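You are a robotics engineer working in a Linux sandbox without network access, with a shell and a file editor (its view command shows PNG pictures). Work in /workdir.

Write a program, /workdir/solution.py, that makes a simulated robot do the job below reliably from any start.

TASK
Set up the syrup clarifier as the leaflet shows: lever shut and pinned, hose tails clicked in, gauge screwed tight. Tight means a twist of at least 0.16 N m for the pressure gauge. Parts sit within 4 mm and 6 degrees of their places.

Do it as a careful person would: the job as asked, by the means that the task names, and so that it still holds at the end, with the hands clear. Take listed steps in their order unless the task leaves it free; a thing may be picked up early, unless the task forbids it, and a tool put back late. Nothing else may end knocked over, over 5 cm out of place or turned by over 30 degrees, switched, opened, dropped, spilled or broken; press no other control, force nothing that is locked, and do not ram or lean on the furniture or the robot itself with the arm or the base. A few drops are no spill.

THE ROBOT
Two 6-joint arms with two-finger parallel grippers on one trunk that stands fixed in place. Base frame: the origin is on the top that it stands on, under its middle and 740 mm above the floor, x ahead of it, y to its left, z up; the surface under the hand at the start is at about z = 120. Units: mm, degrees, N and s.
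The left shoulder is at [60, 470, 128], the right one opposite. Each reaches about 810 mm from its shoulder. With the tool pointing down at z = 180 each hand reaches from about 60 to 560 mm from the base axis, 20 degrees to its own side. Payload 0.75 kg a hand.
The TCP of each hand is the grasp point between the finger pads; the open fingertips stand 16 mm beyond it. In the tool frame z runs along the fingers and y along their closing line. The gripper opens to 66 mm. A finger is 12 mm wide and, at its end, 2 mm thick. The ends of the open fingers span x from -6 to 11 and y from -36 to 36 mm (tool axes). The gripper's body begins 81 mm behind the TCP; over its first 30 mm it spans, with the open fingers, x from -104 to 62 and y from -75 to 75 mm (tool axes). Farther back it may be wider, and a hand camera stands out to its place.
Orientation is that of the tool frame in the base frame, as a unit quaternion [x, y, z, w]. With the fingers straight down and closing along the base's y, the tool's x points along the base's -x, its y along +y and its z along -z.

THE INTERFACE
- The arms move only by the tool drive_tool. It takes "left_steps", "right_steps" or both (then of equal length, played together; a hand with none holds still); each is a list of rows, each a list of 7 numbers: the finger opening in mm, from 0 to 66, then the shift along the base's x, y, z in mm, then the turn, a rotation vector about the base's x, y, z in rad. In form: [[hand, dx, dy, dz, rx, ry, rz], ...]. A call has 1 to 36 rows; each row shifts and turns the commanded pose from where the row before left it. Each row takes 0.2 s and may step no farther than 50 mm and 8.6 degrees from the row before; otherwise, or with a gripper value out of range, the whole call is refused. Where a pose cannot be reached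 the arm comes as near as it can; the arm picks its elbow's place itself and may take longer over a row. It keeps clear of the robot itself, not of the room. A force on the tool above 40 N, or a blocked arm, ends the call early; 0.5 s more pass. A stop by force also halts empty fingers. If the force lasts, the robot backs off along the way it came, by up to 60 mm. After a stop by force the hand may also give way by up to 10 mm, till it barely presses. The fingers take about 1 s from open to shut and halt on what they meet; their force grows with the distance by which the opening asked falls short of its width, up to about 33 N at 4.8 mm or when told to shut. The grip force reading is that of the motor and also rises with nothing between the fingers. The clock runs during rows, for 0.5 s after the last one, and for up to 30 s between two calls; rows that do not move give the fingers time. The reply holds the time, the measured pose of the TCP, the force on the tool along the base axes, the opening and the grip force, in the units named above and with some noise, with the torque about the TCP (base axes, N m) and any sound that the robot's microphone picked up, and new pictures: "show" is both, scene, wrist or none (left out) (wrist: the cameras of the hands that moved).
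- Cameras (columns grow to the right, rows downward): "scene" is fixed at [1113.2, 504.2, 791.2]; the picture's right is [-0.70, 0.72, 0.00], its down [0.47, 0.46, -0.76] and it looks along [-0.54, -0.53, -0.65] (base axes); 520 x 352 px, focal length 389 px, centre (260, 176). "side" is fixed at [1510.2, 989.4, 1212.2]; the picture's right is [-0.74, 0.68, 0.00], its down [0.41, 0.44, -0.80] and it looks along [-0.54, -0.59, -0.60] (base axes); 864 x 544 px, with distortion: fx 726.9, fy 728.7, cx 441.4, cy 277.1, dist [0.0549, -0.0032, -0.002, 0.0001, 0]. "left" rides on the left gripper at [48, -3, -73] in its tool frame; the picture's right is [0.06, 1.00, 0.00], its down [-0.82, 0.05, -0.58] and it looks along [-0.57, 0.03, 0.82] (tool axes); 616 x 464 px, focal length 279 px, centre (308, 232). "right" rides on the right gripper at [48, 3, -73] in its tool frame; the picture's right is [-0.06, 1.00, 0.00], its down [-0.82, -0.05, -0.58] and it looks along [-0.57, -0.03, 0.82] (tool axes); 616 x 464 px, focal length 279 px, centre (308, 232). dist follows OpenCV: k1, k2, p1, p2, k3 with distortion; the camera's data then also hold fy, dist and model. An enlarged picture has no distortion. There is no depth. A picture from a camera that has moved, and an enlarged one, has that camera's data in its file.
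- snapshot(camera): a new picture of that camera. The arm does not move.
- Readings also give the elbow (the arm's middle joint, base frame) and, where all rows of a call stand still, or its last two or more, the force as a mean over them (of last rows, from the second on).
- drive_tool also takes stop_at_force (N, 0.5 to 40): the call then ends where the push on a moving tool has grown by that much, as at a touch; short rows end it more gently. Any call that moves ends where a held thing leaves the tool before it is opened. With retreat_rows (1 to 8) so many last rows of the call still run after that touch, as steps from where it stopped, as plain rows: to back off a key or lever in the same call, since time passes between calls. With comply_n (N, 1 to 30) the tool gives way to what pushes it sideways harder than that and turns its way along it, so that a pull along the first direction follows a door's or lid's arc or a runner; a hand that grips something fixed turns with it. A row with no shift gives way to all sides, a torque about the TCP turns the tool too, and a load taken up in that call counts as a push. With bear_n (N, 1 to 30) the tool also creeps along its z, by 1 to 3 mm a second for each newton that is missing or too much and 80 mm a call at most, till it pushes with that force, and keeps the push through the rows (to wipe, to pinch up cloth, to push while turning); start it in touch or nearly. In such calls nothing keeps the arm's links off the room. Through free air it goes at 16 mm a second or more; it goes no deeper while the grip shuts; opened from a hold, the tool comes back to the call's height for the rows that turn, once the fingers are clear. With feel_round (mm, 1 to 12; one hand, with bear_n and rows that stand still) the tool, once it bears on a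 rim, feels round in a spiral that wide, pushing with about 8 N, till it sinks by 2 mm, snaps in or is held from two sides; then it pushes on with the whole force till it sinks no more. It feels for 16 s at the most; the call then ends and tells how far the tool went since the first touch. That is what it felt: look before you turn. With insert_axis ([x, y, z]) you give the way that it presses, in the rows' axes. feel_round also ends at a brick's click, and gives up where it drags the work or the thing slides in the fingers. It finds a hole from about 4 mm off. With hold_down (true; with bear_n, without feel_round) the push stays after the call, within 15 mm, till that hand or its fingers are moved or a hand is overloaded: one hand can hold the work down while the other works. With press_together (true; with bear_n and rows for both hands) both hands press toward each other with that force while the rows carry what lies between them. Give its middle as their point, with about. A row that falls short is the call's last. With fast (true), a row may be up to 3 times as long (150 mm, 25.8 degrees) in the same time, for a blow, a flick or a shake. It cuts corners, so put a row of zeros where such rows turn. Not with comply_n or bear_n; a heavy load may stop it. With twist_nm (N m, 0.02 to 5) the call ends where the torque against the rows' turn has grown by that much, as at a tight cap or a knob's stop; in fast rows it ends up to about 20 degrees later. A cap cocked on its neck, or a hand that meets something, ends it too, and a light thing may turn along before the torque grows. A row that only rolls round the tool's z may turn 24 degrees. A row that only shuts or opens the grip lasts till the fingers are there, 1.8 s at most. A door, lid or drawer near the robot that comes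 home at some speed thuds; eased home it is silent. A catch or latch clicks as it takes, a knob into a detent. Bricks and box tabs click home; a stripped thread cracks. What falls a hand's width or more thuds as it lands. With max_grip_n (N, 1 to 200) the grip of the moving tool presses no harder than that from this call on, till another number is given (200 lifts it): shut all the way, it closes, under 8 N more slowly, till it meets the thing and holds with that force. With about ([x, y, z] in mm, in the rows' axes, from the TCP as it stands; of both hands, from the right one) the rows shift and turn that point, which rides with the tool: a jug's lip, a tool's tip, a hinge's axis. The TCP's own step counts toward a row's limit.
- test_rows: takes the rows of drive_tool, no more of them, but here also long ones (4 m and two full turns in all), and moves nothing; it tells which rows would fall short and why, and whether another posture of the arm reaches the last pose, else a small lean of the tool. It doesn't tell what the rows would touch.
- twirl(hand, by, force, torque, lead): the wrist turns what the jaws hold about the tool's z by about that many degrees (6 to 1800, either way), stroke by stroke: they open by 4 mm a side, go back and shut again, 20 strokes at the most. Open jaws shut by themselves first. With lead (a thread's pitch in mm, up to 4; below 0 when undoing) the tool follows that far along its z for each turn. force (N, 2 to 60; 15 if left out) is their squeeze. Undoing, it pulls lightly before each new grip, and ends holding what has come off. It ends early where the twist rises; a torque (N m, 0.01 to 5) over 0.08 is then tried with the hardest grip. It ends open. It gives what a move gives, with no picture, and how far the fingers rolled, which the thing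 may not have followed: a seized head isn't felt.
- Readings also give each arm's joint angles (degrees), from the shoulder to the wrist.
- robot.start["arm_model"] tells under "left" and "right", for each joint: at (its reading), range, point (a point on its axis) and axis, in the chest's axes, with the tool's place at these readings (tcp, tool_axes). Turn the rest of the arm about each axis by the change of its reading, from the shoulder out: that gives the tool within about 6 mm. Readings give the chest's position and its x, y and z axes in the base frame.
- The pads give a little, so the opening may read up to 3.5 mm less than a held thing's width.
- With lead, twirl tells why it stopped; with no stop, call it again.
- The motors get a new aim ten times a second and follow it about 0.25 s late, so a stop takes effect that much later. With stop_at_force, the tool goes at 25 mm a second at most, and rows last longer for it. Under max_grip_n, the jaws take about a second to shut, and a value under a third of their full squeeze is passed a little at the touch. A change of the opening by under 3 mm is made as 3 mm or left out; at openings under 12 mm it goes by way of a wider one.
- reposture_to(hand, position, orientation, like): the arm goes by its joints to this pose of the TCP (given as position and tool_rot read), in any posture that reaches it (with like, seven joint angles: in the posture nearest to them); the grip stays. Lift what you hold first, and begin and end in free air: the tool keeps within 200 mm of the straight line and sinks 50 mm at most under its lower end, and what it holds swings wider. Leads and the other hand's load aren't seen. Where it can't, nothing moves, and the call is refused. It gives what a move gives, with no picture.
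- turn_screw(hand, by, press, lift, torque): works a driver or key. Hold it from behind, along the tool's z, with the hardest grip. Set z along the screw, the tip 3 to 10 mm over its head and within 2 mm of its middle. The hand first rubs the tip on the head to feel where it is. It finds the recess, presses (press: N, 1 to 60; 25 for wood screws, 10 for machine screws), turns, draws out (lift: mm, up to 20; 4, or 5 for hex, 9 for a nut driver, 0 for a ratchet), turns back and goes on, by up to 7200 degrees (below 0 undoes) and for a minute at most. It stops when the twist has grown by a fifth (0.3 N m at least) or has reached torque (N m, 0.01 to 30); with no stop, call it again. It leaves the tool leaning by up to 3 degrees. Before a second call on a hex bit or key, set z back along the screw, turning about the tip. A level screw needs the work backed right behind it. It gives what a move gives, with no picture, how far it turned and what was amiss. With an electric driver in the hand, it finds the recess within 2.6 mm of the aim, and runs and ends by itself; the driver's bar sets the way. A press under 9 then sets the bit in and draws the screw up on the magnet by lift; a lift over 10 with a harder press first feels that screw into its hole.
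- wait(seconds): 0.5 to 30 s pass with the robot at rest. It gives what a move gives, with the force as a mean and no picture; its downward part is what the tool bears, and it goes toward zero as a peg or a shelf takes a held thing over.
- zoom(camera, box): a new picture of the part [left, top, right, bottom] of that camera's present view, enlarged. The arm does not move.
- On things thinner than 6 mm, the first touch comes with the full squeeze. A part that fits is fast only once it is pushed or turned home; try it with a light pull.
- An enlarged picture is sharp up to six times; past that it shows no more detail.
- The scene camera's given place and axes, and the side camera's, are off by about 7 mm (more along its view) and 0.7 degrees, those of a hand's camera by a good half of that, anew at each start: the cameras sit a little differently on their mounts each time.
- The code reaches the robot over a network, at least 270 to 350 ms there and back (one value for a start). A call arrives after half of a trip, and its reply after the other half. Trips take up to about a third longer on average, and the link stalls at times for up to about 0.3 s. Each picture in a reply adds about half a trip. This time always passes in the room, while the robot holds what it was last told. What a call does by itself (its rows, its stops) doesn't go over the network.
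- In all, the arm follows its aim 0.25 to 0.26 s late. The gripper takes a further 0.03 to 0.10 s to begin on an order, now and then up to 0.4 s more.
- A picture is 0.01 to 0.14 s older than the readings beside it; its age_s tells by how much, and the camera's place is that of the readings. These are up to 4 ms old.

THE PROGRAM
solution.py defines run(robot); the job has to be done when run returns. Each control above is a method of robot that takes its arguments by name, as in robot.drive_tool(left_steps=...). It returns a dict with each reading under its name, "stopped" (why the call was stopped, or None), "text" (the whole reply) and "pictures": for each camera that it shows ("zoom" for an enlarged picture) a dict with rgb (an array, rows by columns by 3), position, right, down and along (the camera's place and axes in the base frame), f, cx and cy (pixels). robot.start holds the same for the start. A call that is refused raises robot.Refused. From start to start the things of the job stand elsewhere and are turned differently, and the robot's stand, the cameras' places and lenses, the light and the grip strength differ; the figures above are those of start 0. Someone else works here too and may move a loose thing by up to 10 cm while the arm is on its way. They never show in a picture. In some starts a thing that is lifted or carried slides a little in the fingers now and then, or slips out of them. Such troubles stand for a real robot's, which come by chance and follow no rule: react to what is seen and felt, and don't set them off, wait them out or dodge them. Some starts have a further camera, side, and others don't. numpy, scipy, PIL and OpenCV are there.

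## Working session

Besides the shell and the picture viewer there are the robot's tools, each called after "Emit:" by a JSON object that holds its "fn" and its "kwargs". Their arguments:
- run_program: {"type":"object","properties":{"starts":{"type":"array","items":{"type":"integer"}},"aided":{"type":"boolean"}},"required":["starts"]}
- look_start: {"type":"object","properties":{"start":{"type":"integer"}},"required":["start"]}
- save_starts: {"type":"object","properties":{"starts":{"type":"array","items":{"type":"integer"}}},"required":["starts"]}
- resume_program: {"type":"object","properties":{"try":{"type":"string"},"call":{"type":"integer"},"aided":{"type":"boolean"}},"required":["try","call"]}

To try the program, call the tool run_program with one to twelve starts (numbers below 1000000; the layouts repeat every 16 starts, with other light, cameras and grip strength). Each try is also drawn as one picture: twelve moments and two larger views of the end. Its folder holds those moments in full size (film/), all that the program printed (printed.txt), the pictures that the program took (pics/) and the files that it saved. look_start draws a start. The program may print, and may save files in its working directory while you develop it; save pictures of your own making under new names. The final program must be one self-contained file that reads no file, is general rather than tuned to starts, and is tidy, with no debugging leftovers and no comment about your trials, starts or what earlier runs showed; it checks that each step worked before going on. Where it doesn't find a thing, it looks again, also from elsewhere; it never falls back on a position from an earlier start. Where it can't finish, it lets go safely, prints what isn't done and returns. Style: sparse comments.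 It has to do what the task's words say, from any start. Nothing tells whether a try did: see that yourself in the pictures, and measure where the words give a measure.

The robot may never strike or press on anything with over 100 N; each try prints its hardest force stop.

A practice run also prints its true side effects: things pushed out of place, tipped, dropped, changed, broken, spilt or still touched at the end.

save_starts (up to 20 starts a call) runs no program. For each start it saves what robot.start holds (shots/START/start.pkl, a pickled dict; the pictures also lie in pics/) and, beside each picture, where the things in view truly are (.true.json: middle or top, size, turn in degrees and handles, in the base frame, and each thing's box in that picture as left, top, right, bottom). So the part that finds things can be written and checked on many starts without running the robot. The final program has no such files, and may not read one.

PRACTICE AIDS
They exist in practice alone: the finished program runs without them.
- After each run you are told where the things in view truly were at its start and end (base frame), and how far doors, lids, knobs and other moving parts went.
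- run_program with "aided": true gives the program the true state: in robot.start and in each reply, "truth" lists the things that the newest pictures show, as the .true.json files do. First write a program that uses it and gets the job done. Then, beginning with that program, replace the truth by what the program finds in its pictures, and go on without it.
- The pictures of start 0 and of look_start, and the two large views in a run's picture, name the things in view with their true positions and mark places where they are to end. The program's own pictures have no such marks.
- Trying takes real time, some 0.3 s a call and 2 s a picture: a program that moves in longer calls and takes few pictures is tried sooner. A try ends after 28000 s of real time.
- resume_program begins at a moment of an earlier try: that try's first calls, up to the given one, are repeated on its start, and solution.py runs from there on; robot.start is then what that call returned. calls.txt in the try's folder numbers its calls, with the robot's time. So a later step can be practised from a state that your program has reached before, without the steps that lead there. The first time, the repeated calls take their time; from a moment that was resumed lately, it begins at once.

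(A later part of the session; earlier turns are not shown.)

View /tmp/a.png

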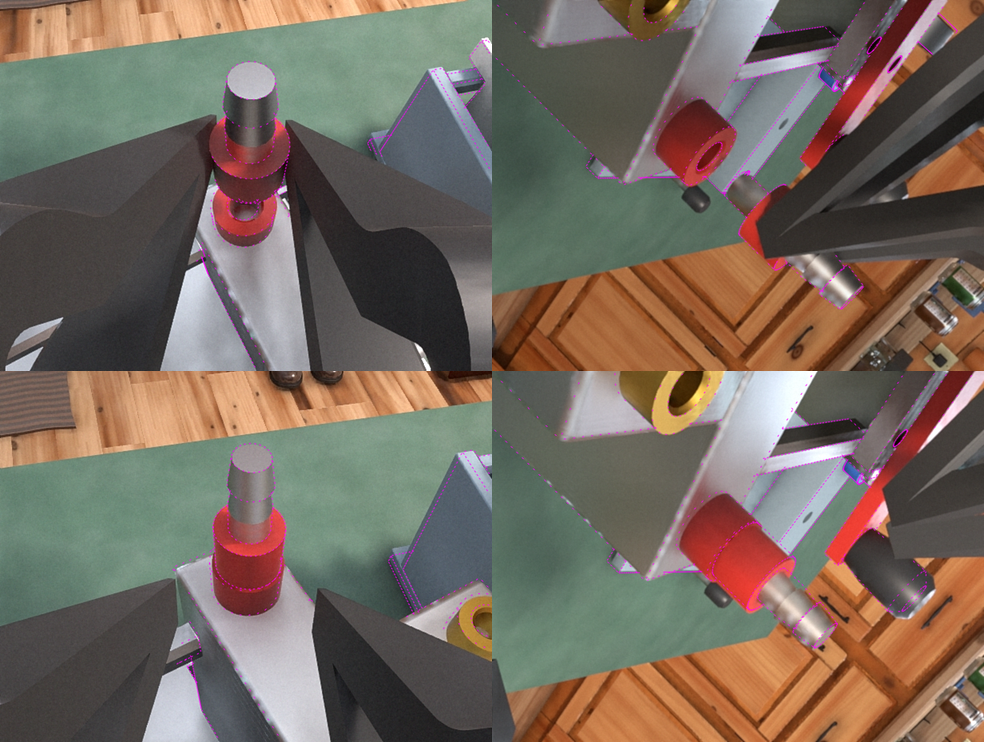

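```bash
cd /workdir; ls; wc -l src/*.py dev/*.py
```

```text
dev
notes_starts.txt
pics
runs
shots
solution.py
src
start0
   204 src/a_geometry.py
    84 src/b_things.py
   203 src/c_vision.py
   193 src/d_arms.py
   298 src/e_cell.py
   144 src/f_press.py
    44 src/g_handling.py
    55 src/h_plates.py
    82 src/j_lever.py
   104 src/k_plugs.py
    14 src/z_trace.py
    27 dev/ba.py
     3 dev/build.py
    25 dev/dims.py
    72 dev/ex.py
   137 dev/geo.py
    50 dev/harness.py
    37 dev/kin.py
    16 dev/layouts.py
  1425 dev/lib.py
    35 dev/models0.py
    11 dev/mont.py
    11 dev/pic.py
     9 dev/plot.py
    19 dev/t1.py
    20 dev/t10.py
    21 dev/t11.py
    25 dev/t12.py
    19 dev/t13.py
    27 dev/t14.py
    21 dev/t15.py
    18 dev/t16.py
    17 dev/t17.py
    20 dev/t18.py
    12 dev/t19.py
    25 dev/t2.py
    14 dev/t20.py
    23 dev/t21.py
    16 dev/t22.py
    23 dev/t3.py
    26 dev/t4.py
    22 dev/t5.py
    47 dev/t6.py
    13 dev/t7.py
    21 dev/t8.py
     9 dev/t9.py
    25 dev/truth.py
  3766 total
```

```bash
cd /workdir; cat src/a_geometry.py src/b_things.py
```

```text
"""Sets up the syrup clarifier: pan, plate stack, lever, pin, hose tails and gauge."""
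import itertools

import cv2
import numpy as np
from scipy.optimize import least_squares
from scipy.spatial.transform import Rotation

# ---------------------------------------------------------------- poses (mm, degrees)


def turn(axis, degrees):
    c, s = np.cos(np.radians(degrees)), np.sin(np.radians(degrees))
    i, j = (axis + 1) % 3, (axis + 2) % 3
    T = np.eye(4)
    T[i, i], T[i, j], T[j, i], T[j, j] = c, -s, s, c
    return T


def rx(degrees):
    return turn(0, degrees)


def ry(degrees):
    return turn(1, degrees)


def rz(degrees):
    return turn(2, degrees)


def at(x=0.0, y=0.0, z=0.0):
    T = np.eye(4)
    T[:3, 3] = x, y, z
    return T


def flat(x, y, yaw):
    return at(x, y) @ rz(yaw)


def inv(T):
    U = np.eye(4)
    U[:3, :3] = T[:3, :3].T
    U[:3, 3] = -U[:3, :3] @ T[:3, 3]
    return U


def apply(T, points):
    return np.asarray(points, float) @ T[:3, :3].T + T[:3, 3]


def twist(x):
    T = at(*x[:3])
    T[:3, :3] = cv2.Rodrigues(np.radians(np.array(x[3:], float)))[0]
    return T


def untwist(T):
    return np.r_[T[:3, 3], Rotation.from_matrix(T[:3, :3]).as_rotvec(degrees=True)]


def wrap(degrees):
    return (degrees + 180) % 360 - 180


def bearing(v):
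    return np.degrees(np.arctan2(v[1], v[0]))


def yaw_of(T):
    return bearing(T[:3, 0])


def tilt_of(T):
    return np.degrees(np.arccos(np.clip(T[2, 2], -1, 1)))


def norm(v):
    return np.linalg.norm(v, axis=-1)


def between(A, B, s):
    x = untwist(inv(A) @ B)
    return A @ twist(x * s)


def leaning(azimuth, tilt, roll=0.0):
    """Fingers down, leant toward the azimuth; with roll 0 the camera is on the lower side."""
    return rz(azimuth) @ ry(180 - tilt) @ rz(roll)


# ---------------------------------------------------------------- shapes


class Piece:
    """A convex solid between two polygons, or only the mouth of a hole."""

    def __init__(self, low, high, colour=None, smooth=False, solid=True):
        self.low, self.high, self.colour, self.smooth, self.solid = low, high, colour, smooth, solid

    def moved(self, T):
        return Piece(apply(T, self.low), apply(T, self.high), self.colour, self.smooth, self.solid)


def moved(T, pieces):
    return [p.moved(T) for p in pieces]


def prism(outline, z0, z1, colour=None, top=None, **kind):
    lift = lambda xy, z: np.c_[np.array(xy, float), np.full(len(xy), float(z))]
    return Piece(lift(outline, z0), lift(outline if top is None else top, z1), colour, **kind)


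def rectangle(x0, x1, y0, y1):
    return [(x0, y0), (x1, y0), (x1, y1), (x0, y1)]


def box(x0, x1, y0, y1, z0, z1, colour=None):
    return prism(rectangle(x0, x1, y0, y1), z0, z1, colour)


def rod(x, y, radius, z0, z1, colour=None, top=None, solid=True):
    a = np.arange(24) * np.pi / 12
    ring = np.c_[np.cos(a), np.sin(a)]
    return prism(ring * radius + (x, y), z0, z1, colour, ring * (top or radius) + (x, y), smooth=True, solid=solid)


def hole(x, y, radius, z):
    return rod(x, y, radius, z - 1, z, solid=False)


class Shape:
    """Pieces with points along their edges, for fitting to pictures and for clearance."""
    SIDES = 14

    def __init__(self, pieces, step=2.5):
        self.pieces = pieces
        edges, planes = [], []
        for p in pieces:
            low2, high2 = np.roll(p.low, -1, 0), np.roll(p.high, -1, 0)
            side = np.cross(low2 - p.low, p.high - p.low)
            side /= norm(side)[:, None]
            up = np.cross(p.high[1] - p.high[0], p.high[2] - p.high[1])
            up = np.tile(up / norm(up), (len(side), 1))
            no = np.zeros((len(side), 1))
            edges.append(np.c_[p.high, high2, side, up, no, no + p.solid])
            if p.solid:
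                edges.append(np.c_[p.low, low2, side, -up, no, no + 1])
                edges.append(np.c_[p.low, p.high, side, np.roll(side, 1, 0), no + p.smooth, no + 1])
                k = 2 if len(side) > 12 else 1
                out = np.cross(np.roll(p.low, -k, 0) - p.low, p.high - p.low)[::k]
                out = np.r_[out / norm(out)[:, None], up[:1], -up[:1]]
                faces = np.c_[out, (out * np.r_[p.low[::k], p.high[:1], p.low[:1]]).sum(1)]
                planes.append(faces[np.arange(self.SIDES) % len(faces)])
        self.planes = np.concatenate(planes).astype(np.float32)
        edges = np.concatenate(edges)
        span = edges[:, 3:6] - edges[:, :3]
        count = np.maximum(1, np.round(norm(span) / step)).astype(int)
        e, span = np.repeat(edges, count, 0), np.repeat(span, count, 0)
        points = e[:, :3] + span * np.concatenate([(np.arange(n) + 0.5) / n for n in count])[:, None]
        a, b, smooth = e[:, 6:9], e[:, 9:12], e[:, 12] > 0
        in1, in2, in3 = (self.distance(points + 0.4 * v) < 0 for v in (a - b, b - a, a + b))
        keep = np.where(smooth, ~in3, (~in1 & ~in2) | ((in1 ^ in2) & in3)) | (e[:, 13] == 0)
        self.points, self.along = points[keep], (span / norm(span)[:, None])[keep]
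        self.face1, self.face2, self.smooth = a[keep], b[keep], smooth[keep]
        self.skin = self.points[np.unique((self.points // 5).astype(int), axis=0, return_index=True)[1]]
        self.low, self.high = points.min(0), points.max(0)
        self.middle, self.radius = (self.low + self.high) / 2, norm(self.high - self.low) / 2

    def distance(self, points):
        d = points.astype(np.float32) @ self.planes[:, :3].T - self.planes[:, 3]
        return d.reshape(len(points), len(self.planes) // self.SIDES, self.SIDES).max(2).min(1)

    def hides(self, eye, points, margin):
        room = self.planes[:, 3] + np.float32(margin) - self.planes[:, :3] @ eye.astype(np.float32)
        rate = (points - eye).astype(np.float32) @ self.planes[:, :3].T
        rate[np.abs(rate) < 1e-6] = 1e-6
        t = (room / rate).reshape(len(points), len(self.planes) // self.SIDES, self.SIDES)
        enters = (rate < 0).reshape(t.shape)
        return (np.where(enters, t, 0).max(2) < np.minimum(np.where(enters, 1, t).min(2), 1)).any(1)

    def visible(self, eye):
        f1, f2 = (((eye - self.points) * f).sum(1) > 0 for f in (self.face1, self.face2))
        i = np.flatnonzero(np.where(self.smooth, f1 ^ f2, f1 | f2))
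        return i[~self.hides(eye, self.points[i], -0.4)]


def clearance(shape, T, others, limit=25.0):
    """The least gap between a shape and the table or the others, up to the limit."""
    least = min(limit, apply(T, shape.skin)[:, 2].min())
    for other, U in others:
        V = inv(U) @ T
        if norm(apply(V, shape.middle) - other.middle) > shape.radius + other.radius + least:
            continue
        for a, b, W in ((shape, other, V), (other, shape, inv(V))):
            points = apply(W, a.skin)
            near = max(least, 0)
            points = points[((points > b.low - near) & (points < b.high + near)).all(1)]
            if len(points):
                least = min(least, b.distance(points).min())
    return float(least)


# ---------------------------------------------------------------- the things of the job
# The press: origin under the head's inner face, x from head to cam, y from front to back.

PRESS_MIDDLE = (24.0, -12.5, 0.0)
PIVOT, PIN_HOLE = (104.7, 0.0), (104.7, -36.2)
LEVER_OPEN, LEVER_SHUT, KNOB = 30.0, -90.0, 79.8
SOCKETS = {'red': (-16.4, -50.3), 'blue': (-16.4, 50.3)}
PORT = (-68.5, 0.0)
PRESS = Shape([
    box(-95, 143, -100, 75, 0, 5.2), box(-32, 0, -68, 68, 5.2, 129.4), box(-86, -32, -16.5, 16.5, 103.5, 129.4),
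    *(rod(x, y, 10.5, 129.4, 142, colour) for colour, (x, y) in SOCKETS.items()),
    *(hole(x, y, 5.1, 142) for x, y in SOCKETS.values()),
    rod(*PORT, 9.5, 129.4, 139.7, 'yellow'), hole(*PORT, 5.5, 139.7),
    box(134.8, 142.3, -68, 68, 5.2, 117.2), box(94.3, 142.3, -50.2, 14, 118.3, 127.8), hole(*PIN_HOLE, 3.7, 127.8),
    box(0, 134.8, 54.3, 61.7, 94.5, 107), box(0, 134.8, -61.7, -54.3, 94.5, 107),
    rod(*PIVOT, 5, 5.2, 67.7), rod(*PIVOT, 4, 91.7, 118.3),
    prism([(81.2, -49.3), (81.2, 54), (73.6, 54), (73.6, -34.2), (80.2, -49.3)], 5.2, 11.2),
    box(0, 81.2, 54, 59, 5.2, 11.2), box(-90.4, -5.2, -95.4, -77.7, 5.2, 5.65)])
LEVER = Shape([box(-8.8, 88.6, -9, 9, 131.3, 139, 'red'), hole(36.2, 0, 3.7, 139), rod(0, -8, 22, 67.7, 91.7),
               rod(KNOB, 0, 9.1, 139, 168, top=11.2), rod(KNOB, 0, 11.2, 168, 172.4, top=7)])

# The plates: origin at the middle of the top edge, x across the thickness.
PLATE_KINDS = {'pad': (2, 0, 'white'), 'frame': (8, -29, 'yellow'), 'ribbed': (5, 29, 'green'), 'end': (7, 0, None)}
RACKED = ['pad'] * 4 + ['frame', 'frame', 'ribbed', 'end']
STACK = ['pad', 'frame', 'pad', 'ribbed', 'pad', 'frame', 'pad', 'end']
RACK_TOP, PRESS_TOP = 119.0, 129.6


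def plate_pieces(half, tab, colour):
    body = prism([(-40.6, -100), (40.6, -100), (50, -90.6), (50, 0), (-50, 0), (-50, -90.6)], -half, half, colour)
    upright = [body, box(-70, 70, -22.5, -10, -half, half, colour), box(tab - 11, tab + 11, 0, 22, -half, half, colour)]
    return moved(rz(90) @ rx(90), upright)


def rack_slot(i):
    return at(118.8 - 33.6 * i, 0, RACK_TOP)


PLATES = {kind: Shape(plate_pieces(*size)) for kind, size in PLATE_KINDS.items()}
RACK = Shape([box(-150, 150, -78.5, 78.5, 0, 6),
              box(140.3, 146.5, -65.8, 65.8, 6, 96.5), box(-146.5, -140.3, -65.8, 65.8, 6, 96.5),
              box(-140.3, 140.3, 54, 61.5, 84, 96.1), box(-140.3, 140.3, -61.5, -54, 84, 96.1)])

# The tray: origin under the middle of its block, y toward the gauge.
TRAY = Shape([box(-146, 38.6, -111, 111, 0, 11), box(-20, 20, -101, 101, 11, 41.3), hole(0, -82.8, 3.3, 41.3)])
TRAY_SEATS = {'red': at(0, -35.4, 41.3), 'blue': at(0, 15.2, 41.3), 'gauge': at(0, 75.9, 41.3)}

# Tails, gauge and pin: origin where they come to rest on their seat, z up their axis.
TAILS = {colour: Shape([rod(0, 0, 4.5, -11, 0), rod(0, 0, 9.5, 0, 14.2, colour), rod(0, 0, 5.6, 14.2, 21.7),
                        rod(0, 0, 5.6, 21.7, 28.3, top=4.5), rod(0, 0, 5.6, 28.3, 35.5, top=4.5)], 1.5) for colour in SOCKETS}
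GAUGE = Shape([rod(0, 0, 4.5, -8, 0), rod(0, 0, 6.5, 0, 14, 'yellow'),
               rod(0, 0, 20.9, -10, 10, 'black').moved(at(z=34.4) @ rx(90))], 1.5)
PIN = Shape([rod(0, 0, 1.6, -24.3, -21.2, top=2.8), rod(0, 0, 2.8, -21.2, 0), rod(0, 0, 8.1, 0, 15.2, 'black'),
             rod(0, 0, 8.1, 15.2, 18.3, top=6)], 1.0)

# The pan: origin under its middle, y toward its nose.
PAN = Shape([box(-33.4, 33.4, -75.4, 75.4, 0, 1.3), box(-33.4, -32.1, -73, 73, 1.3, 12.6), box(32.1, 33.4, -73, 73, 1.3, 12.6),
             box(-31, 31, 74.1, 75.4, 1.3, 12.6), box(-31, 31, -75.4, -74.1, 1.3, 12.6), box(-15, 15, -78, -75.4, 2, 39.5)], 2.0)
PAN_HOME = at(36.8, -21.4, 5.2)


def hand_shape(width):
    pieces = [prism([(-20, -75), (20, -75), (33, -20), (33, 20), (20, 75), (-20, 75), (-33, 20), (-33, -20)], -102, -77),
              box(-55, 20, -16, 16, -135, -102), rod(0, 0, 36, -235, -130),
              box(-105, -55, -22, 22, -130, -84), box(30, 63, -11, 11, -89, -69)]
    finger = [prism(rectangle(-26, 22, 6.5, 28), -52, 16, top=rectangle(-1.5, 8.5, 0, 1.8)), box(-28, 24, 6.5, 28, -77, -52)]
    return Shape(pieces + both_fingers(finger, width), 3.0)


def both_fingers(finger, width):
    one = moved(at(y=width / 2), finger)
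    return one + [Piece(p.low[::-1] * (1, -1, 1), p.high[::-1] * (1, -1, 1)) for p in one]


def finger_ends(width):
    finger = prism(rectangle(-16.1, 16.5, 4, 20.2), -25, 16, top=rectangle(-1.5, 8.55, 0, 1.75))
    return Shape(both_fingers([finger], width), 1.0)


FOREARM_SHAPE = Shape([rod(0, 0, 32, -30, 190), rod(0, 0, 54, 190, 345)], 15.0)

# The leaflet leans on a foot along x, its face toward -y.
LEAFLET = Shape([prism(rectangle(-210, 210, -96.5, -92), 0, 265, 'white', top=rectangle(-210, 210, 55, 59)),
                 box(-210, 210, -92, 96.5, 0, 3)], 5.0)
```

```bash
cd /workdir; cat src/c_vision.py src/d_arms.py
```

```text
# ---------------------------------------------------------------- pictures


class View:
    """A picture with the pose of its camera."""

    def __init__(self, camera, picture):
        self.camera, self.rgb = camera, np.asarray(picture['rgb'])
        self.image = cv2.GaussianBlur(self.rgb.astype(np.float32), (0, 0), 0.7)
        self.image *= np.clip(120 / self.image.mean(), 0.8, 2.0)
        self.f, self.centre = picture['f'], np.array([picture['cx'], picture['cy']]) - 0.5
        self.size = np.array(self.rgb.shape[1::-1])
        self.given = at(*picture['position'])
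        axes = np.stack([picture['right'], picture['down'], picture['along']], 1)
        self.given[:3, :3] = Rotation.from_matrix(axes).as_matrix()
        self.pose, self.hands = self.given, []

    def project(self, points):
        X = apply(inv(self.pose), points)
        return X[..., :2] / np.maximum(X[..., 2:], 1) * self.f + self.centre

    def shows(self, points, others=()):
        u = self.project(points)
        ok = ((u > 3) & (u < self.size - 4)).all(1)
        for shape, T, margin in [(*o, 0.8) for o in self.hands] + [(*o, -0.4) for o in others]:
            if ok.any():
                U = inv(T)
                ok[ok] = ~shape.hides(apply(U, self.pose[:3, 3]), apply(U, points[ok]), margin)
        return ok

    def outline(self, shape, T, others=()):
        """The shape's edge points that this view shows, with their pixels and normals."""
        i = shape.visible(apply(inv(T), self.pose[:3, 3]))
        i = i[self.shows(apply(T, shape.points[i]), others)]
        points = apply(T, shape.points[i])
        u = self.project(points)
        t = self.project(apply(T, shape.points[i] + 0.1 * shape.along[i])) - u
        ok = norm(t) * norm(points - self.pose[:3, 3]) / self.f > 0.02
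        t = t[ok] / norm(t[ok])[:, None]
        return i[ok], u[ok], np.c_[-t[:, 1], t[:, 0]]

    def edges(self, u, normal, radius):
        """For each pixel, how far along its normal the likeliest edge lies, and its weight."""
        step = 0.5 if radius < 8 else 1.0
        s = np.arange(-radius - 1, radius + 1.01, step)
        profile = 0
        for k in (-1.5, 0, 1.5):
            grid = (u[:, None] + normal[:, None] * s[:, None] + normal[:, None, ::-1] * (k, -k)).astype(np.float32)
            profile = profile + cv2.remap(self.image, grid, None, cv2.INTER_LINEAR, borderMode=cv2.BORDER_REPLICATE)
        k = int(1 / step)
        s, g = s[k:-k], norm(profile[:, 2 * k:] - profile[:, :-2 * k]) / 3
        peak = np.zeros(g.shape, bool)
        peak[:, 1:-1] = (g[:, 1:-1] >= g[:, :-2]) & (g[:, 1:-1] > g[:, 2:])
        score = np.where(peak & (g > 10), g / (g + 25) * np.exp(-0.5 * (s / (0.6 * radius)) ** 2), 0)
        i, j = np.arange(len(u)), np.clip(score.argmax(1), 1, len(s) - 2)
        a, b, c = g[i, j - 1], g[i, j], g[i, j + 1]
        offset = s[j] + step * np.clip(0.5 * (a - c) / np.minimum(a - 2 * b + c, -1e-6), -0.5, 0.5)
        return offset, np.where(score[i, j] > 0, b / (b + 25), 0)

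    def slopes(self, T, points, normal):
        """How each point moves along its normal under a small twist of the shape."""
        V = inv(self.pose) @ T
        X = apply(V, points)
        g = (np.c_[normal, -(normal * X[:, :2]).sum(1) / X[:, 2]] * self.f / X[:, 2:]) @ V[:3, :3]
        return np.c_[g, np.radians(np.cross(points, g))]

    def level(self, z, xs, ys):
        """The picture laid on the plane at height z."""
        X, Y = np.meshgrid(xs, ys, indexing='ij')
        u = self.project(np.stack([X, Y, np.full(X.shape, z)], -1)).astype(np.float32)
        return cv2.remap(self.image, u, None, cv2.INTER_LINEAR, borderMode=cv2.BORDER_REPLICATE)


def colour_score(image, colour):
    r, g, b = np.moveaxis(image, -1, 0)
    total = r + g + b + 30
    score = {'red': lambda: ((r - np.maximum(g, b)) / total - 0.15) / 0.15,
             'blue': lambda: ((b - np.maximum(r, g)) / total - 0.08) / 0.12,
             'yellow': lambda: ((np.minimum(r, g) - b) / total - 0.1) / 0.1,
             'green': lambda: ((g - np.maximum(r, b)) / total - 0.06) / 0.08,
             'white': lambda: (image.min(-1) / (image.max(-1) + 10) - 0.7) / 0.12 * (total > 360),
             'black': lambda: (110 - image.max(-1)) / 45}[colour]()
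    return np.clip(score, 0, 1).astype(np.float32)


def edge_scores(image):
    """How clearly an edge of each of twelve directions passes each pixel."""
    gx, gy = (cv2.Sobel(image, cv2.CV_32F, *d) / 4 for d in ((1, 0), (0, 1)))
    a, b, c = (gx * gx).sum(2), (gy * gy).sum(2), (gx * gy).sum(2)
    strength, angle = np.sqrt(a + b), 0.5 * np.arctan2(2 * c, a - b)
    scores = []
    for k in range(12):
        e = (strength / (strength + 25) * np.abs(np.cos(angle - k * np.pi / 12)) ** 16).astype(np.float32)
        e = cv2.GaussianBlur(cv2.dilate(e, np.ones((3, 3))), (0, 0), 1.0)
        scores.append(e - 0.7 * cv2.GaussianBlur(e, (0, 0), 6))
    return scores


def direction_bin(nx, ny):
    return np.round(np.arctan2(ny, nx) / (np.pi / 12)).astype(int) % 12


def some(indices, count):
    return np.random.RandomState(0).permutation(indices)[:count]


def search(shape, view, region, stances, cell=2.0, count=1):
    """The likeliest poses in the region (x0, x1, y0, y1) of the table, by edges and colours."""
    eye = view.pose[:3, 3] - (np.mean(region[:2]), np.mean(region[2:]), 0)
    marks = {}
    for p in shape.pieces:
        if p.colour:
            corners = np.r_[p.low, p.high]
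            marks.setdefault(p.colour, []).extend(0.5 * (corners[::1 + len(corners) // 9] + corners.mean(0)))
    pad, pitch = int(max(norm(apply(T, shape.skin)[:, :2]).max() for T in stances[:4]) / cell) + 16, 4 * cell
    xs, ys = (np.arange(a - pad * cell, b + pad * cell, cell) for a, b in (region[:2], region[2:]))
    nx, ny = len(xs) - 2 * pad, len(ys) - 2 * pad
    maps = {}

    def layer(z, kind):
        if (z, kind) not in maps:
            image = view.level(z, xs, ys)
            if isinstance(kind, str):
                maps[z, kind] = cv2.blur(colour_score(image, kind), (3, 3))
            else:
                maps.update({(z, k): e for k, e in enumerate(edge_scores(image))})
        return maps[z, kind]

    found = []
    for T in stances:
        i = some(shape.visible(apply(inv(T), eye)), 250)
        points, along = apply(T, shape.points[i]), shape.along[i] @ T[:3, :3].T
        along = along - (points - eye) * along[:, 2:] / (points - eye)[:, 2:]
        groups = [(points, direction_bin(along[:, 0], -along[:, 1]), 3.0 / len(i))]
        groups += [(apply(T, m), [c] * len(m), 1.0 / len(m) / len(marks)) for c, m in marks.items()]
        score = np.zeros((nx, ny), np.float32)
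        for points, kinds, weight in groups:
            zs = pitch * np.round(points[:, 2:] / pitch)
            cells = np.round((points + (points - eye) * (zs - points[:, 2:]) / (points - eye)[:, 2:]) / cell).astype(int)
            part = np.zeros_like(score)
            for (i, j, _), z, kind in zip(np.clip(cells + pad, 0, 2 * pad), zs[:, 0], kinds):
                part += layer(z, kind)[i:i + nx, j:j + ny]
            score += weight * part
        i, j = np.unravel_index(score.argmax(), score.shape)
        found.append((float(score[i, j]), at(xs[i + pad], ys[j + pad]) @ T))
    best = []
    for score, T in sorted(found, key=lambda f: -f[0]):
        if len(best) < count and all(norm(untwist(inv(U) @ T)) > 20 for _, U in best):
            best.append((score, T))
    return best


def align(shape, T, view, spread, others=(), reach=40):
    """A first match in one view, by sliding the outline over the picture."""
    i, u, normal = view.outline(shape, T, others)
    if len(i) < 12:
        return T
    k = some(len(i), 400)
    i, u, bins = i[k], u[k], direction_bin(normal[k, 0], normal[k, 1])
    maps = [np.pad(e, reach + 80) for e in edge_scores(view.image)]
    best = (-np.inf, u)
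    for angle, scale in itertools.product((-4, -2, 0, 2, 4), (0.95, 1, 1.05)):
        v = (u - u.mean(0)) @ rz(angle)[:2, :2].T * scale + u.mean(0)
        corners = v.round().astype(int) + 80
        score = sum(maps[b][y:y + 2 * reach + 1, x:x + 2 * reach + 1] for (x, y), b in zip(corners, bins))
        y, x = np.unravel_index(score.argmax(), score.shape)
        if score[y, x] > best[0]:
            best = score[y, x], v + (x - reach, y - reach)
    start = T
    for _ in range(4):
        miss = (best[1] - view.project(apply(T, shape.points[i]))).T.ravel()
        J = np.concatenate([view.slopes(T, shape.points[i], np.tile(e, (len(i), 1))) for e in np.eye(2)])
        prior = np.linalg.inv(spread)
        T = T @ twist(np.linalg.solve(J.T @ J / len(J) + prior, J.T @ miss / len(J) - prior @ untwist(inv(start) @ T)))
    return T


def fit(shape, T, views, spread, others=(), radii=(8, 6, 4, 3, 2.5)):
    """Refines a pose by the edges in the views. Gives it, the information on it, and the share of edges met."""
    start, prior = T, np.linalg.inv(spread)
    for radius in radii:
        rows = []
        for view in views:
            i, u, normal = view.outline(shape, T, others)
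            if len(i):
                rows.append(np.c_[view.slopes(T, shape.points[i], normal), np.stack(view.edges(u, normal, radius), 1)])
        if sum(map(len, rows)) < 12:
            return start, np.zeros((6, 6)), 0.0
        rows = np.concatenate(rows)
        J, miss, weight = rows[:, :6], rows[:, 6], rows[:, 7] / radius ** 2 * 2
        x, sofar = np.zeros(6), untwist(inv(start) @ T)
        for _ in range(5):
            w = weight / (1 + ((miss - J @ x) / (0.3 * radius)) ** 2) ** 2
            information = J.T @ (J * w[:, None])
            x = np.linalg.solve(information + prior, J.T @ (w * miss) - prior @ sofar)
        T = T @ twist(x)
    return T, information, float(np.mean((np.abs(miss - J @ x) < 0.4 * radii[-1]) & (weight > 0)))


def spread_of(*deviations):
    return np.diag(np.square(np.array(deviations, float)))


# ---------------------------------------------------------------- arms

SHOULDERS = {'left': np.array([60.0, 470.0, 128.0]), 'right': np.array([60.0, -470.0, 128.0])}
UPPER_ARM, CRANK, FOREARM = np.hypot(300, 60), np.degrees(np.arctan2(60, 300)), 300.0
STIFFNESS = np.array([80, 255, 227, 60, 60, 10.5])


class Trouble(Exception):
    """A step did not work."""


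def forearm(side, q):
    return at(*SHOULDERS[side]) @ rz(q[0]) @ ry(q[1]) @ at(60, 0, 300) @ ry(q[2])


def forward(side, q):
    return forearm(side, q) @ at(z=FOREARM) @ rz(q[3]) @ ry(q[4]) @ rz(q[5]) @ at(z=200)


def inverse(side, T):
    w = T[:3, 3] - 200 * T[:3, 2] - SHOULDERS[side]
    bend = np.arccos(np.clip((w @ w - UPPER_ARM ** 2 - FOREARM ** 2) / (2 * UPPER_ARM * FOREARM), -1, 1))
    lift = np.arctan2(norm(w[:2]), w[2]) - np.arctan2(FOREARM * np.sin(bend), UPPER_ARM + FOREARM * np.cos(bend))
    q = [bearing(w), np.degrees(lift) - CRANK, np.degrees(bend) + CRANK]
    M = (rz(q[0]) @ ry(q[1] + q[2])).T[:3, :3] @ T[:3, :3]
    return np.array(q + [bearing(M[:2, 2]), tilt_of(M), bearing((-M[2, 0], M[2, 1]))])


def strain(side, T):
    """Zero for an easy posture, one at the limit of what the arm should do."""
    q = inverse(side, T)
    reach = norm(T[:3, 3] - 200 * T[:3, 2] - SHOULDERS[side])
    spans = [(reach, 545, 592), (-reach, -280, -200), (q[1], 50, 65), (abs(q[3]), 80, 150),
             (q[4], 100, 120), (-q[4], -30, -14), (abs(q[5]), 140, 168)]
    return max(0, *((value - easy) / (limit - easy) for value, easy, limit in spans))


class Calibration:
    """A Kalman filter over the joints' offsets, the cameras' mounts and the places of the large things."""
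    PARTS = {'left': slice(0, 6), 'left camera': slice(6, 12), 'right': slice(12, 18), 'right camera': slice(18, 24),
             'scene camera': slice(24, 30), 'press': slice(30, 33), 'rack': slice(33, 36), 'tray': slice(36, 39)}

    def __init__(self, start):
        arm = [1.2, 0.6, 0.7, 2, 2, 2.5] + [4, 4, 5, 0.45, 0.45, 0.45]
        self.x, self.P = np.zeros(39), spread_of(*arm, *arm, 8, 8, 14, 0.8, 0.8, 0.8, *[1] * 9)
        self.mounts = {s: inv(read_pose(start, s)) @ View(s, start['pictures'][s]).given for s in SHOULDERS}

    def __getitem__(self, name):
        return self.x[self.PARTS[name]]

    def tool(self, view, x):
        q = inverse(view.camera, view.given @ inv(self.mounts[view.camera]))
        return forward(view.camera, q + x[self.PARTS[view.camera]])

    def camera(self, view, x):
        base = self.tool(view, x) @ self.mounts[view.camera] if view.camera in SHOULDERS else view.given
        return base @ twist(x[self.PARTS[view.camera + ' camera']])

    def seen(self, view, name, x):
        return inv(self.camera(view, x)) @ (self.tool(view, x) if name == 'fingers' else flat(*x[self.PARTS[name]]))

    def loosen(self, name, mm, degrees, place=None):
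        k = self.PARTS[name]
        self.P[k, k] += spread_of(mm, mm, degrees)
        if place is not None:
            self.x[k] = place[0, 3], place[1, 3], yaw_of(place)

    def slopes(self, view, name):
        back = inv(self.seen(view, name, self.x))
        return np.array([untwist(back @ self.seen(view, name, self.x + e)) for e in np.eye(39) * 0.01]).T / 0.01

    def spread(self, view, name):
        J = self.slopes(view, name)
        return J @ self.P @ J.T + spread_of(0.5, 0.5, 0.5, 0.15, 0.15, 0.15)

    def update(self, view, name, seen, information):
        """Takes in a pose seen from a camera; a large surprise means that the thing was moved."""
        noise = np.linalg.inv(information + 1e-4 * np.eye(6)) + spread_of(0.45, 0.45, 0.45, 0.13, 0.13, 0.1)
        J, miss = self.slopes(view, name), untwist(inv(self.seen(view, name, self.x)) @ seen)
        surprise = lambda: miss @ np.linalg.solve(J @ self.P @ J.T + noise, miss)
        if surprise() > 25 and name != 'fingers':
            self.loosen(name, 3, 1)
        if surprise() > 60:
            return False
        start = self.x
        for _ in range(2):
            J, miss = self.slopes(view, name), untwist(inv(self.seen(view, name, self.x)) @ seen)
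            gain = self.P @ J.T @ np.linalg.inv(J @ self.P @ J.T + noise)
            self.x = start + gain @ (miss + J @ (self.x - start))
        rest = np.eye(39) - gain @ J
        self.P = rest @ self.P @ rest.T + gain @ noise @ gain.T
        return True


def read_pose(readings, side):
    T = at(*readings[side + '_position'])
    T[:3, :3] = Rotation.from_quat(readings[side + '_tool_rot']).as_matrix()
    return T


class Arm:
    """One arm, in true poses: it allows for the joints' offsets, play and sag."""

    def __init__(self, cell, side):
        self.cell, self.side = cell, side
        self.command, self.opening, self.load = at(), 66.0, None
        self.halt()

    @property
    def joints(self):
        return inverse(self.side, read_pose(self.cell.readings, self.side)) + self.cell.calibration[self.side]

    @property
    def pose(self):
        return forward(self.side, self.joints)

    @property
    def width(self):
        return self.cell.readings[self.side + '_width']

    @property
    def force(self):
        return np.array(self.cell.readings[self.side + '_ft_force'])

    def radial(self, point):
        return bearing(np.asarray(point)[:2] - SHOULDERS[self.side][:2])

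    def step(self, q):
        self.play = np.clip(self.play + (q - self.aim) / 0.15, -1, 1)
        self.aim = q
        out = norm((apply(forward(self.side, q), (0, 0, -110)) - SHOULDERS[self.side])[:2]) / 600
        play = np.array([0.12, 0.2 + 0.6 * out, 0.3, 0.2, 0.2, 0.2])
        sag = np.array([0, 1.5 * out - 0.15, 0.45, 0, 0, 0])
        T = forward(self.side, q - self.cell.calibration[self.side] + play * self.play - sag + self.trim)
        step = np.r_[T[:3, 3] - self.command[:3, 3], np.radians(untwist(T @ inv(self.command))[3:])]
        self.command = T
        return step

    def lead(self, force, point=(0, 0, 10)):
        """How far the command has to lie beyond the joints for that point of the tool to push with this force."""
        here = apply(forward(self.side, self.aim), point)
        torque = [(apply(forward(self.side, self.aim + e), point) - here) @ force for e in np.eye(6) * 0.01]
        return np.clip(np.degrees(np.array(torque) / np.radians(0.01) / 1000 / STIFFNESS), -5, 5)

    def halt(self):
        self.aim, self.play, self.trim, self.adrift = self.joints, np.zeros(6), np.zeros(6), True
        self.step(self.aim)

    def anchor(self):
        """Rows are relative and a stop shifts their base; in free air this makes the command known again."""
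        self.cell.call('reposture_to', hand=self.side, position=self.command[:3, 3].tolist(),
                       orientation=Rotation.from_matrix(self.command[:3, :3]).as_quat().tolist())
        self.adrift = False

    def line(self, T, step=10.0, start=None):
        start = forward(self.side, self.aim) if start is None else start
        x = untwist(inv(start) @ T)
        n = int(max(norm(x[:3]), norm(x[3:]) * 5) / step) + 1
        return [inverse(self.side, start @ twist(x * (i + 1) / n)) for i in range(n)]

    def sweep(self, corners, step=28.0):
        """Joint waypoints through the corners, slower at both ends."""
        fine = np.concatenate([np.linspace(a, b, 16)[1:] for a, b in zip(corners, corners[1:])])
        fine = np.r_[corners[:1], fine]
        poses = [forward(self.side, q) for q in fine]
        steps = [untwist(inv(a) @ b) for a, b in zip(poses, poses[1:])]
        way = np.r_[0, np.cumsum([max(norm(x[:3]), norm(x[3:]) * 4.5) + 1e-6 for x in steps])]
        weights = np.ones(int(way[-1] / step) + 2)
        weights[[0, -1]] = 0.5
        marks = np.cumsum(weights) / weights.sum() * way[-1]
        return list(np.stack([np.interp(marks, way, fine[:, j]) for j in range(6)], 1))

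    def move(self, T, step=10.0, **options):
        return self.cell.drive({self: self.line(T, step)}, **options)

    def settle(self, T, point=(0, 0, 10), within=0.8, tries=4):
        """Trims the command till the given point of the tool lies where the pose T puts it."""
        goal = inverse(self.side, T)
        for _ in range(tries):
            miss = goal - self.joints
            if norm(apply(T, point) - apply(self.pose, point)) < within and np.abs(miss).max() < 1.0:
                break
            way = np.where(np.abs(miss) > (0.04, 0.15, 0.15, 0.15, 0.15, 0.15), np.sign(miss), self.play)
            self.trim += np.clip(0.8 * miss, -3, 3)
            self.aim, self.play = goal, way
            self.cell.drive({self: [goal]})
        return norm(apply(T, point) - apply(self.pose, point))

    def grip(self, opening, **options):
        self.cell.grip({self: opening}, **options)
        return self.width
```

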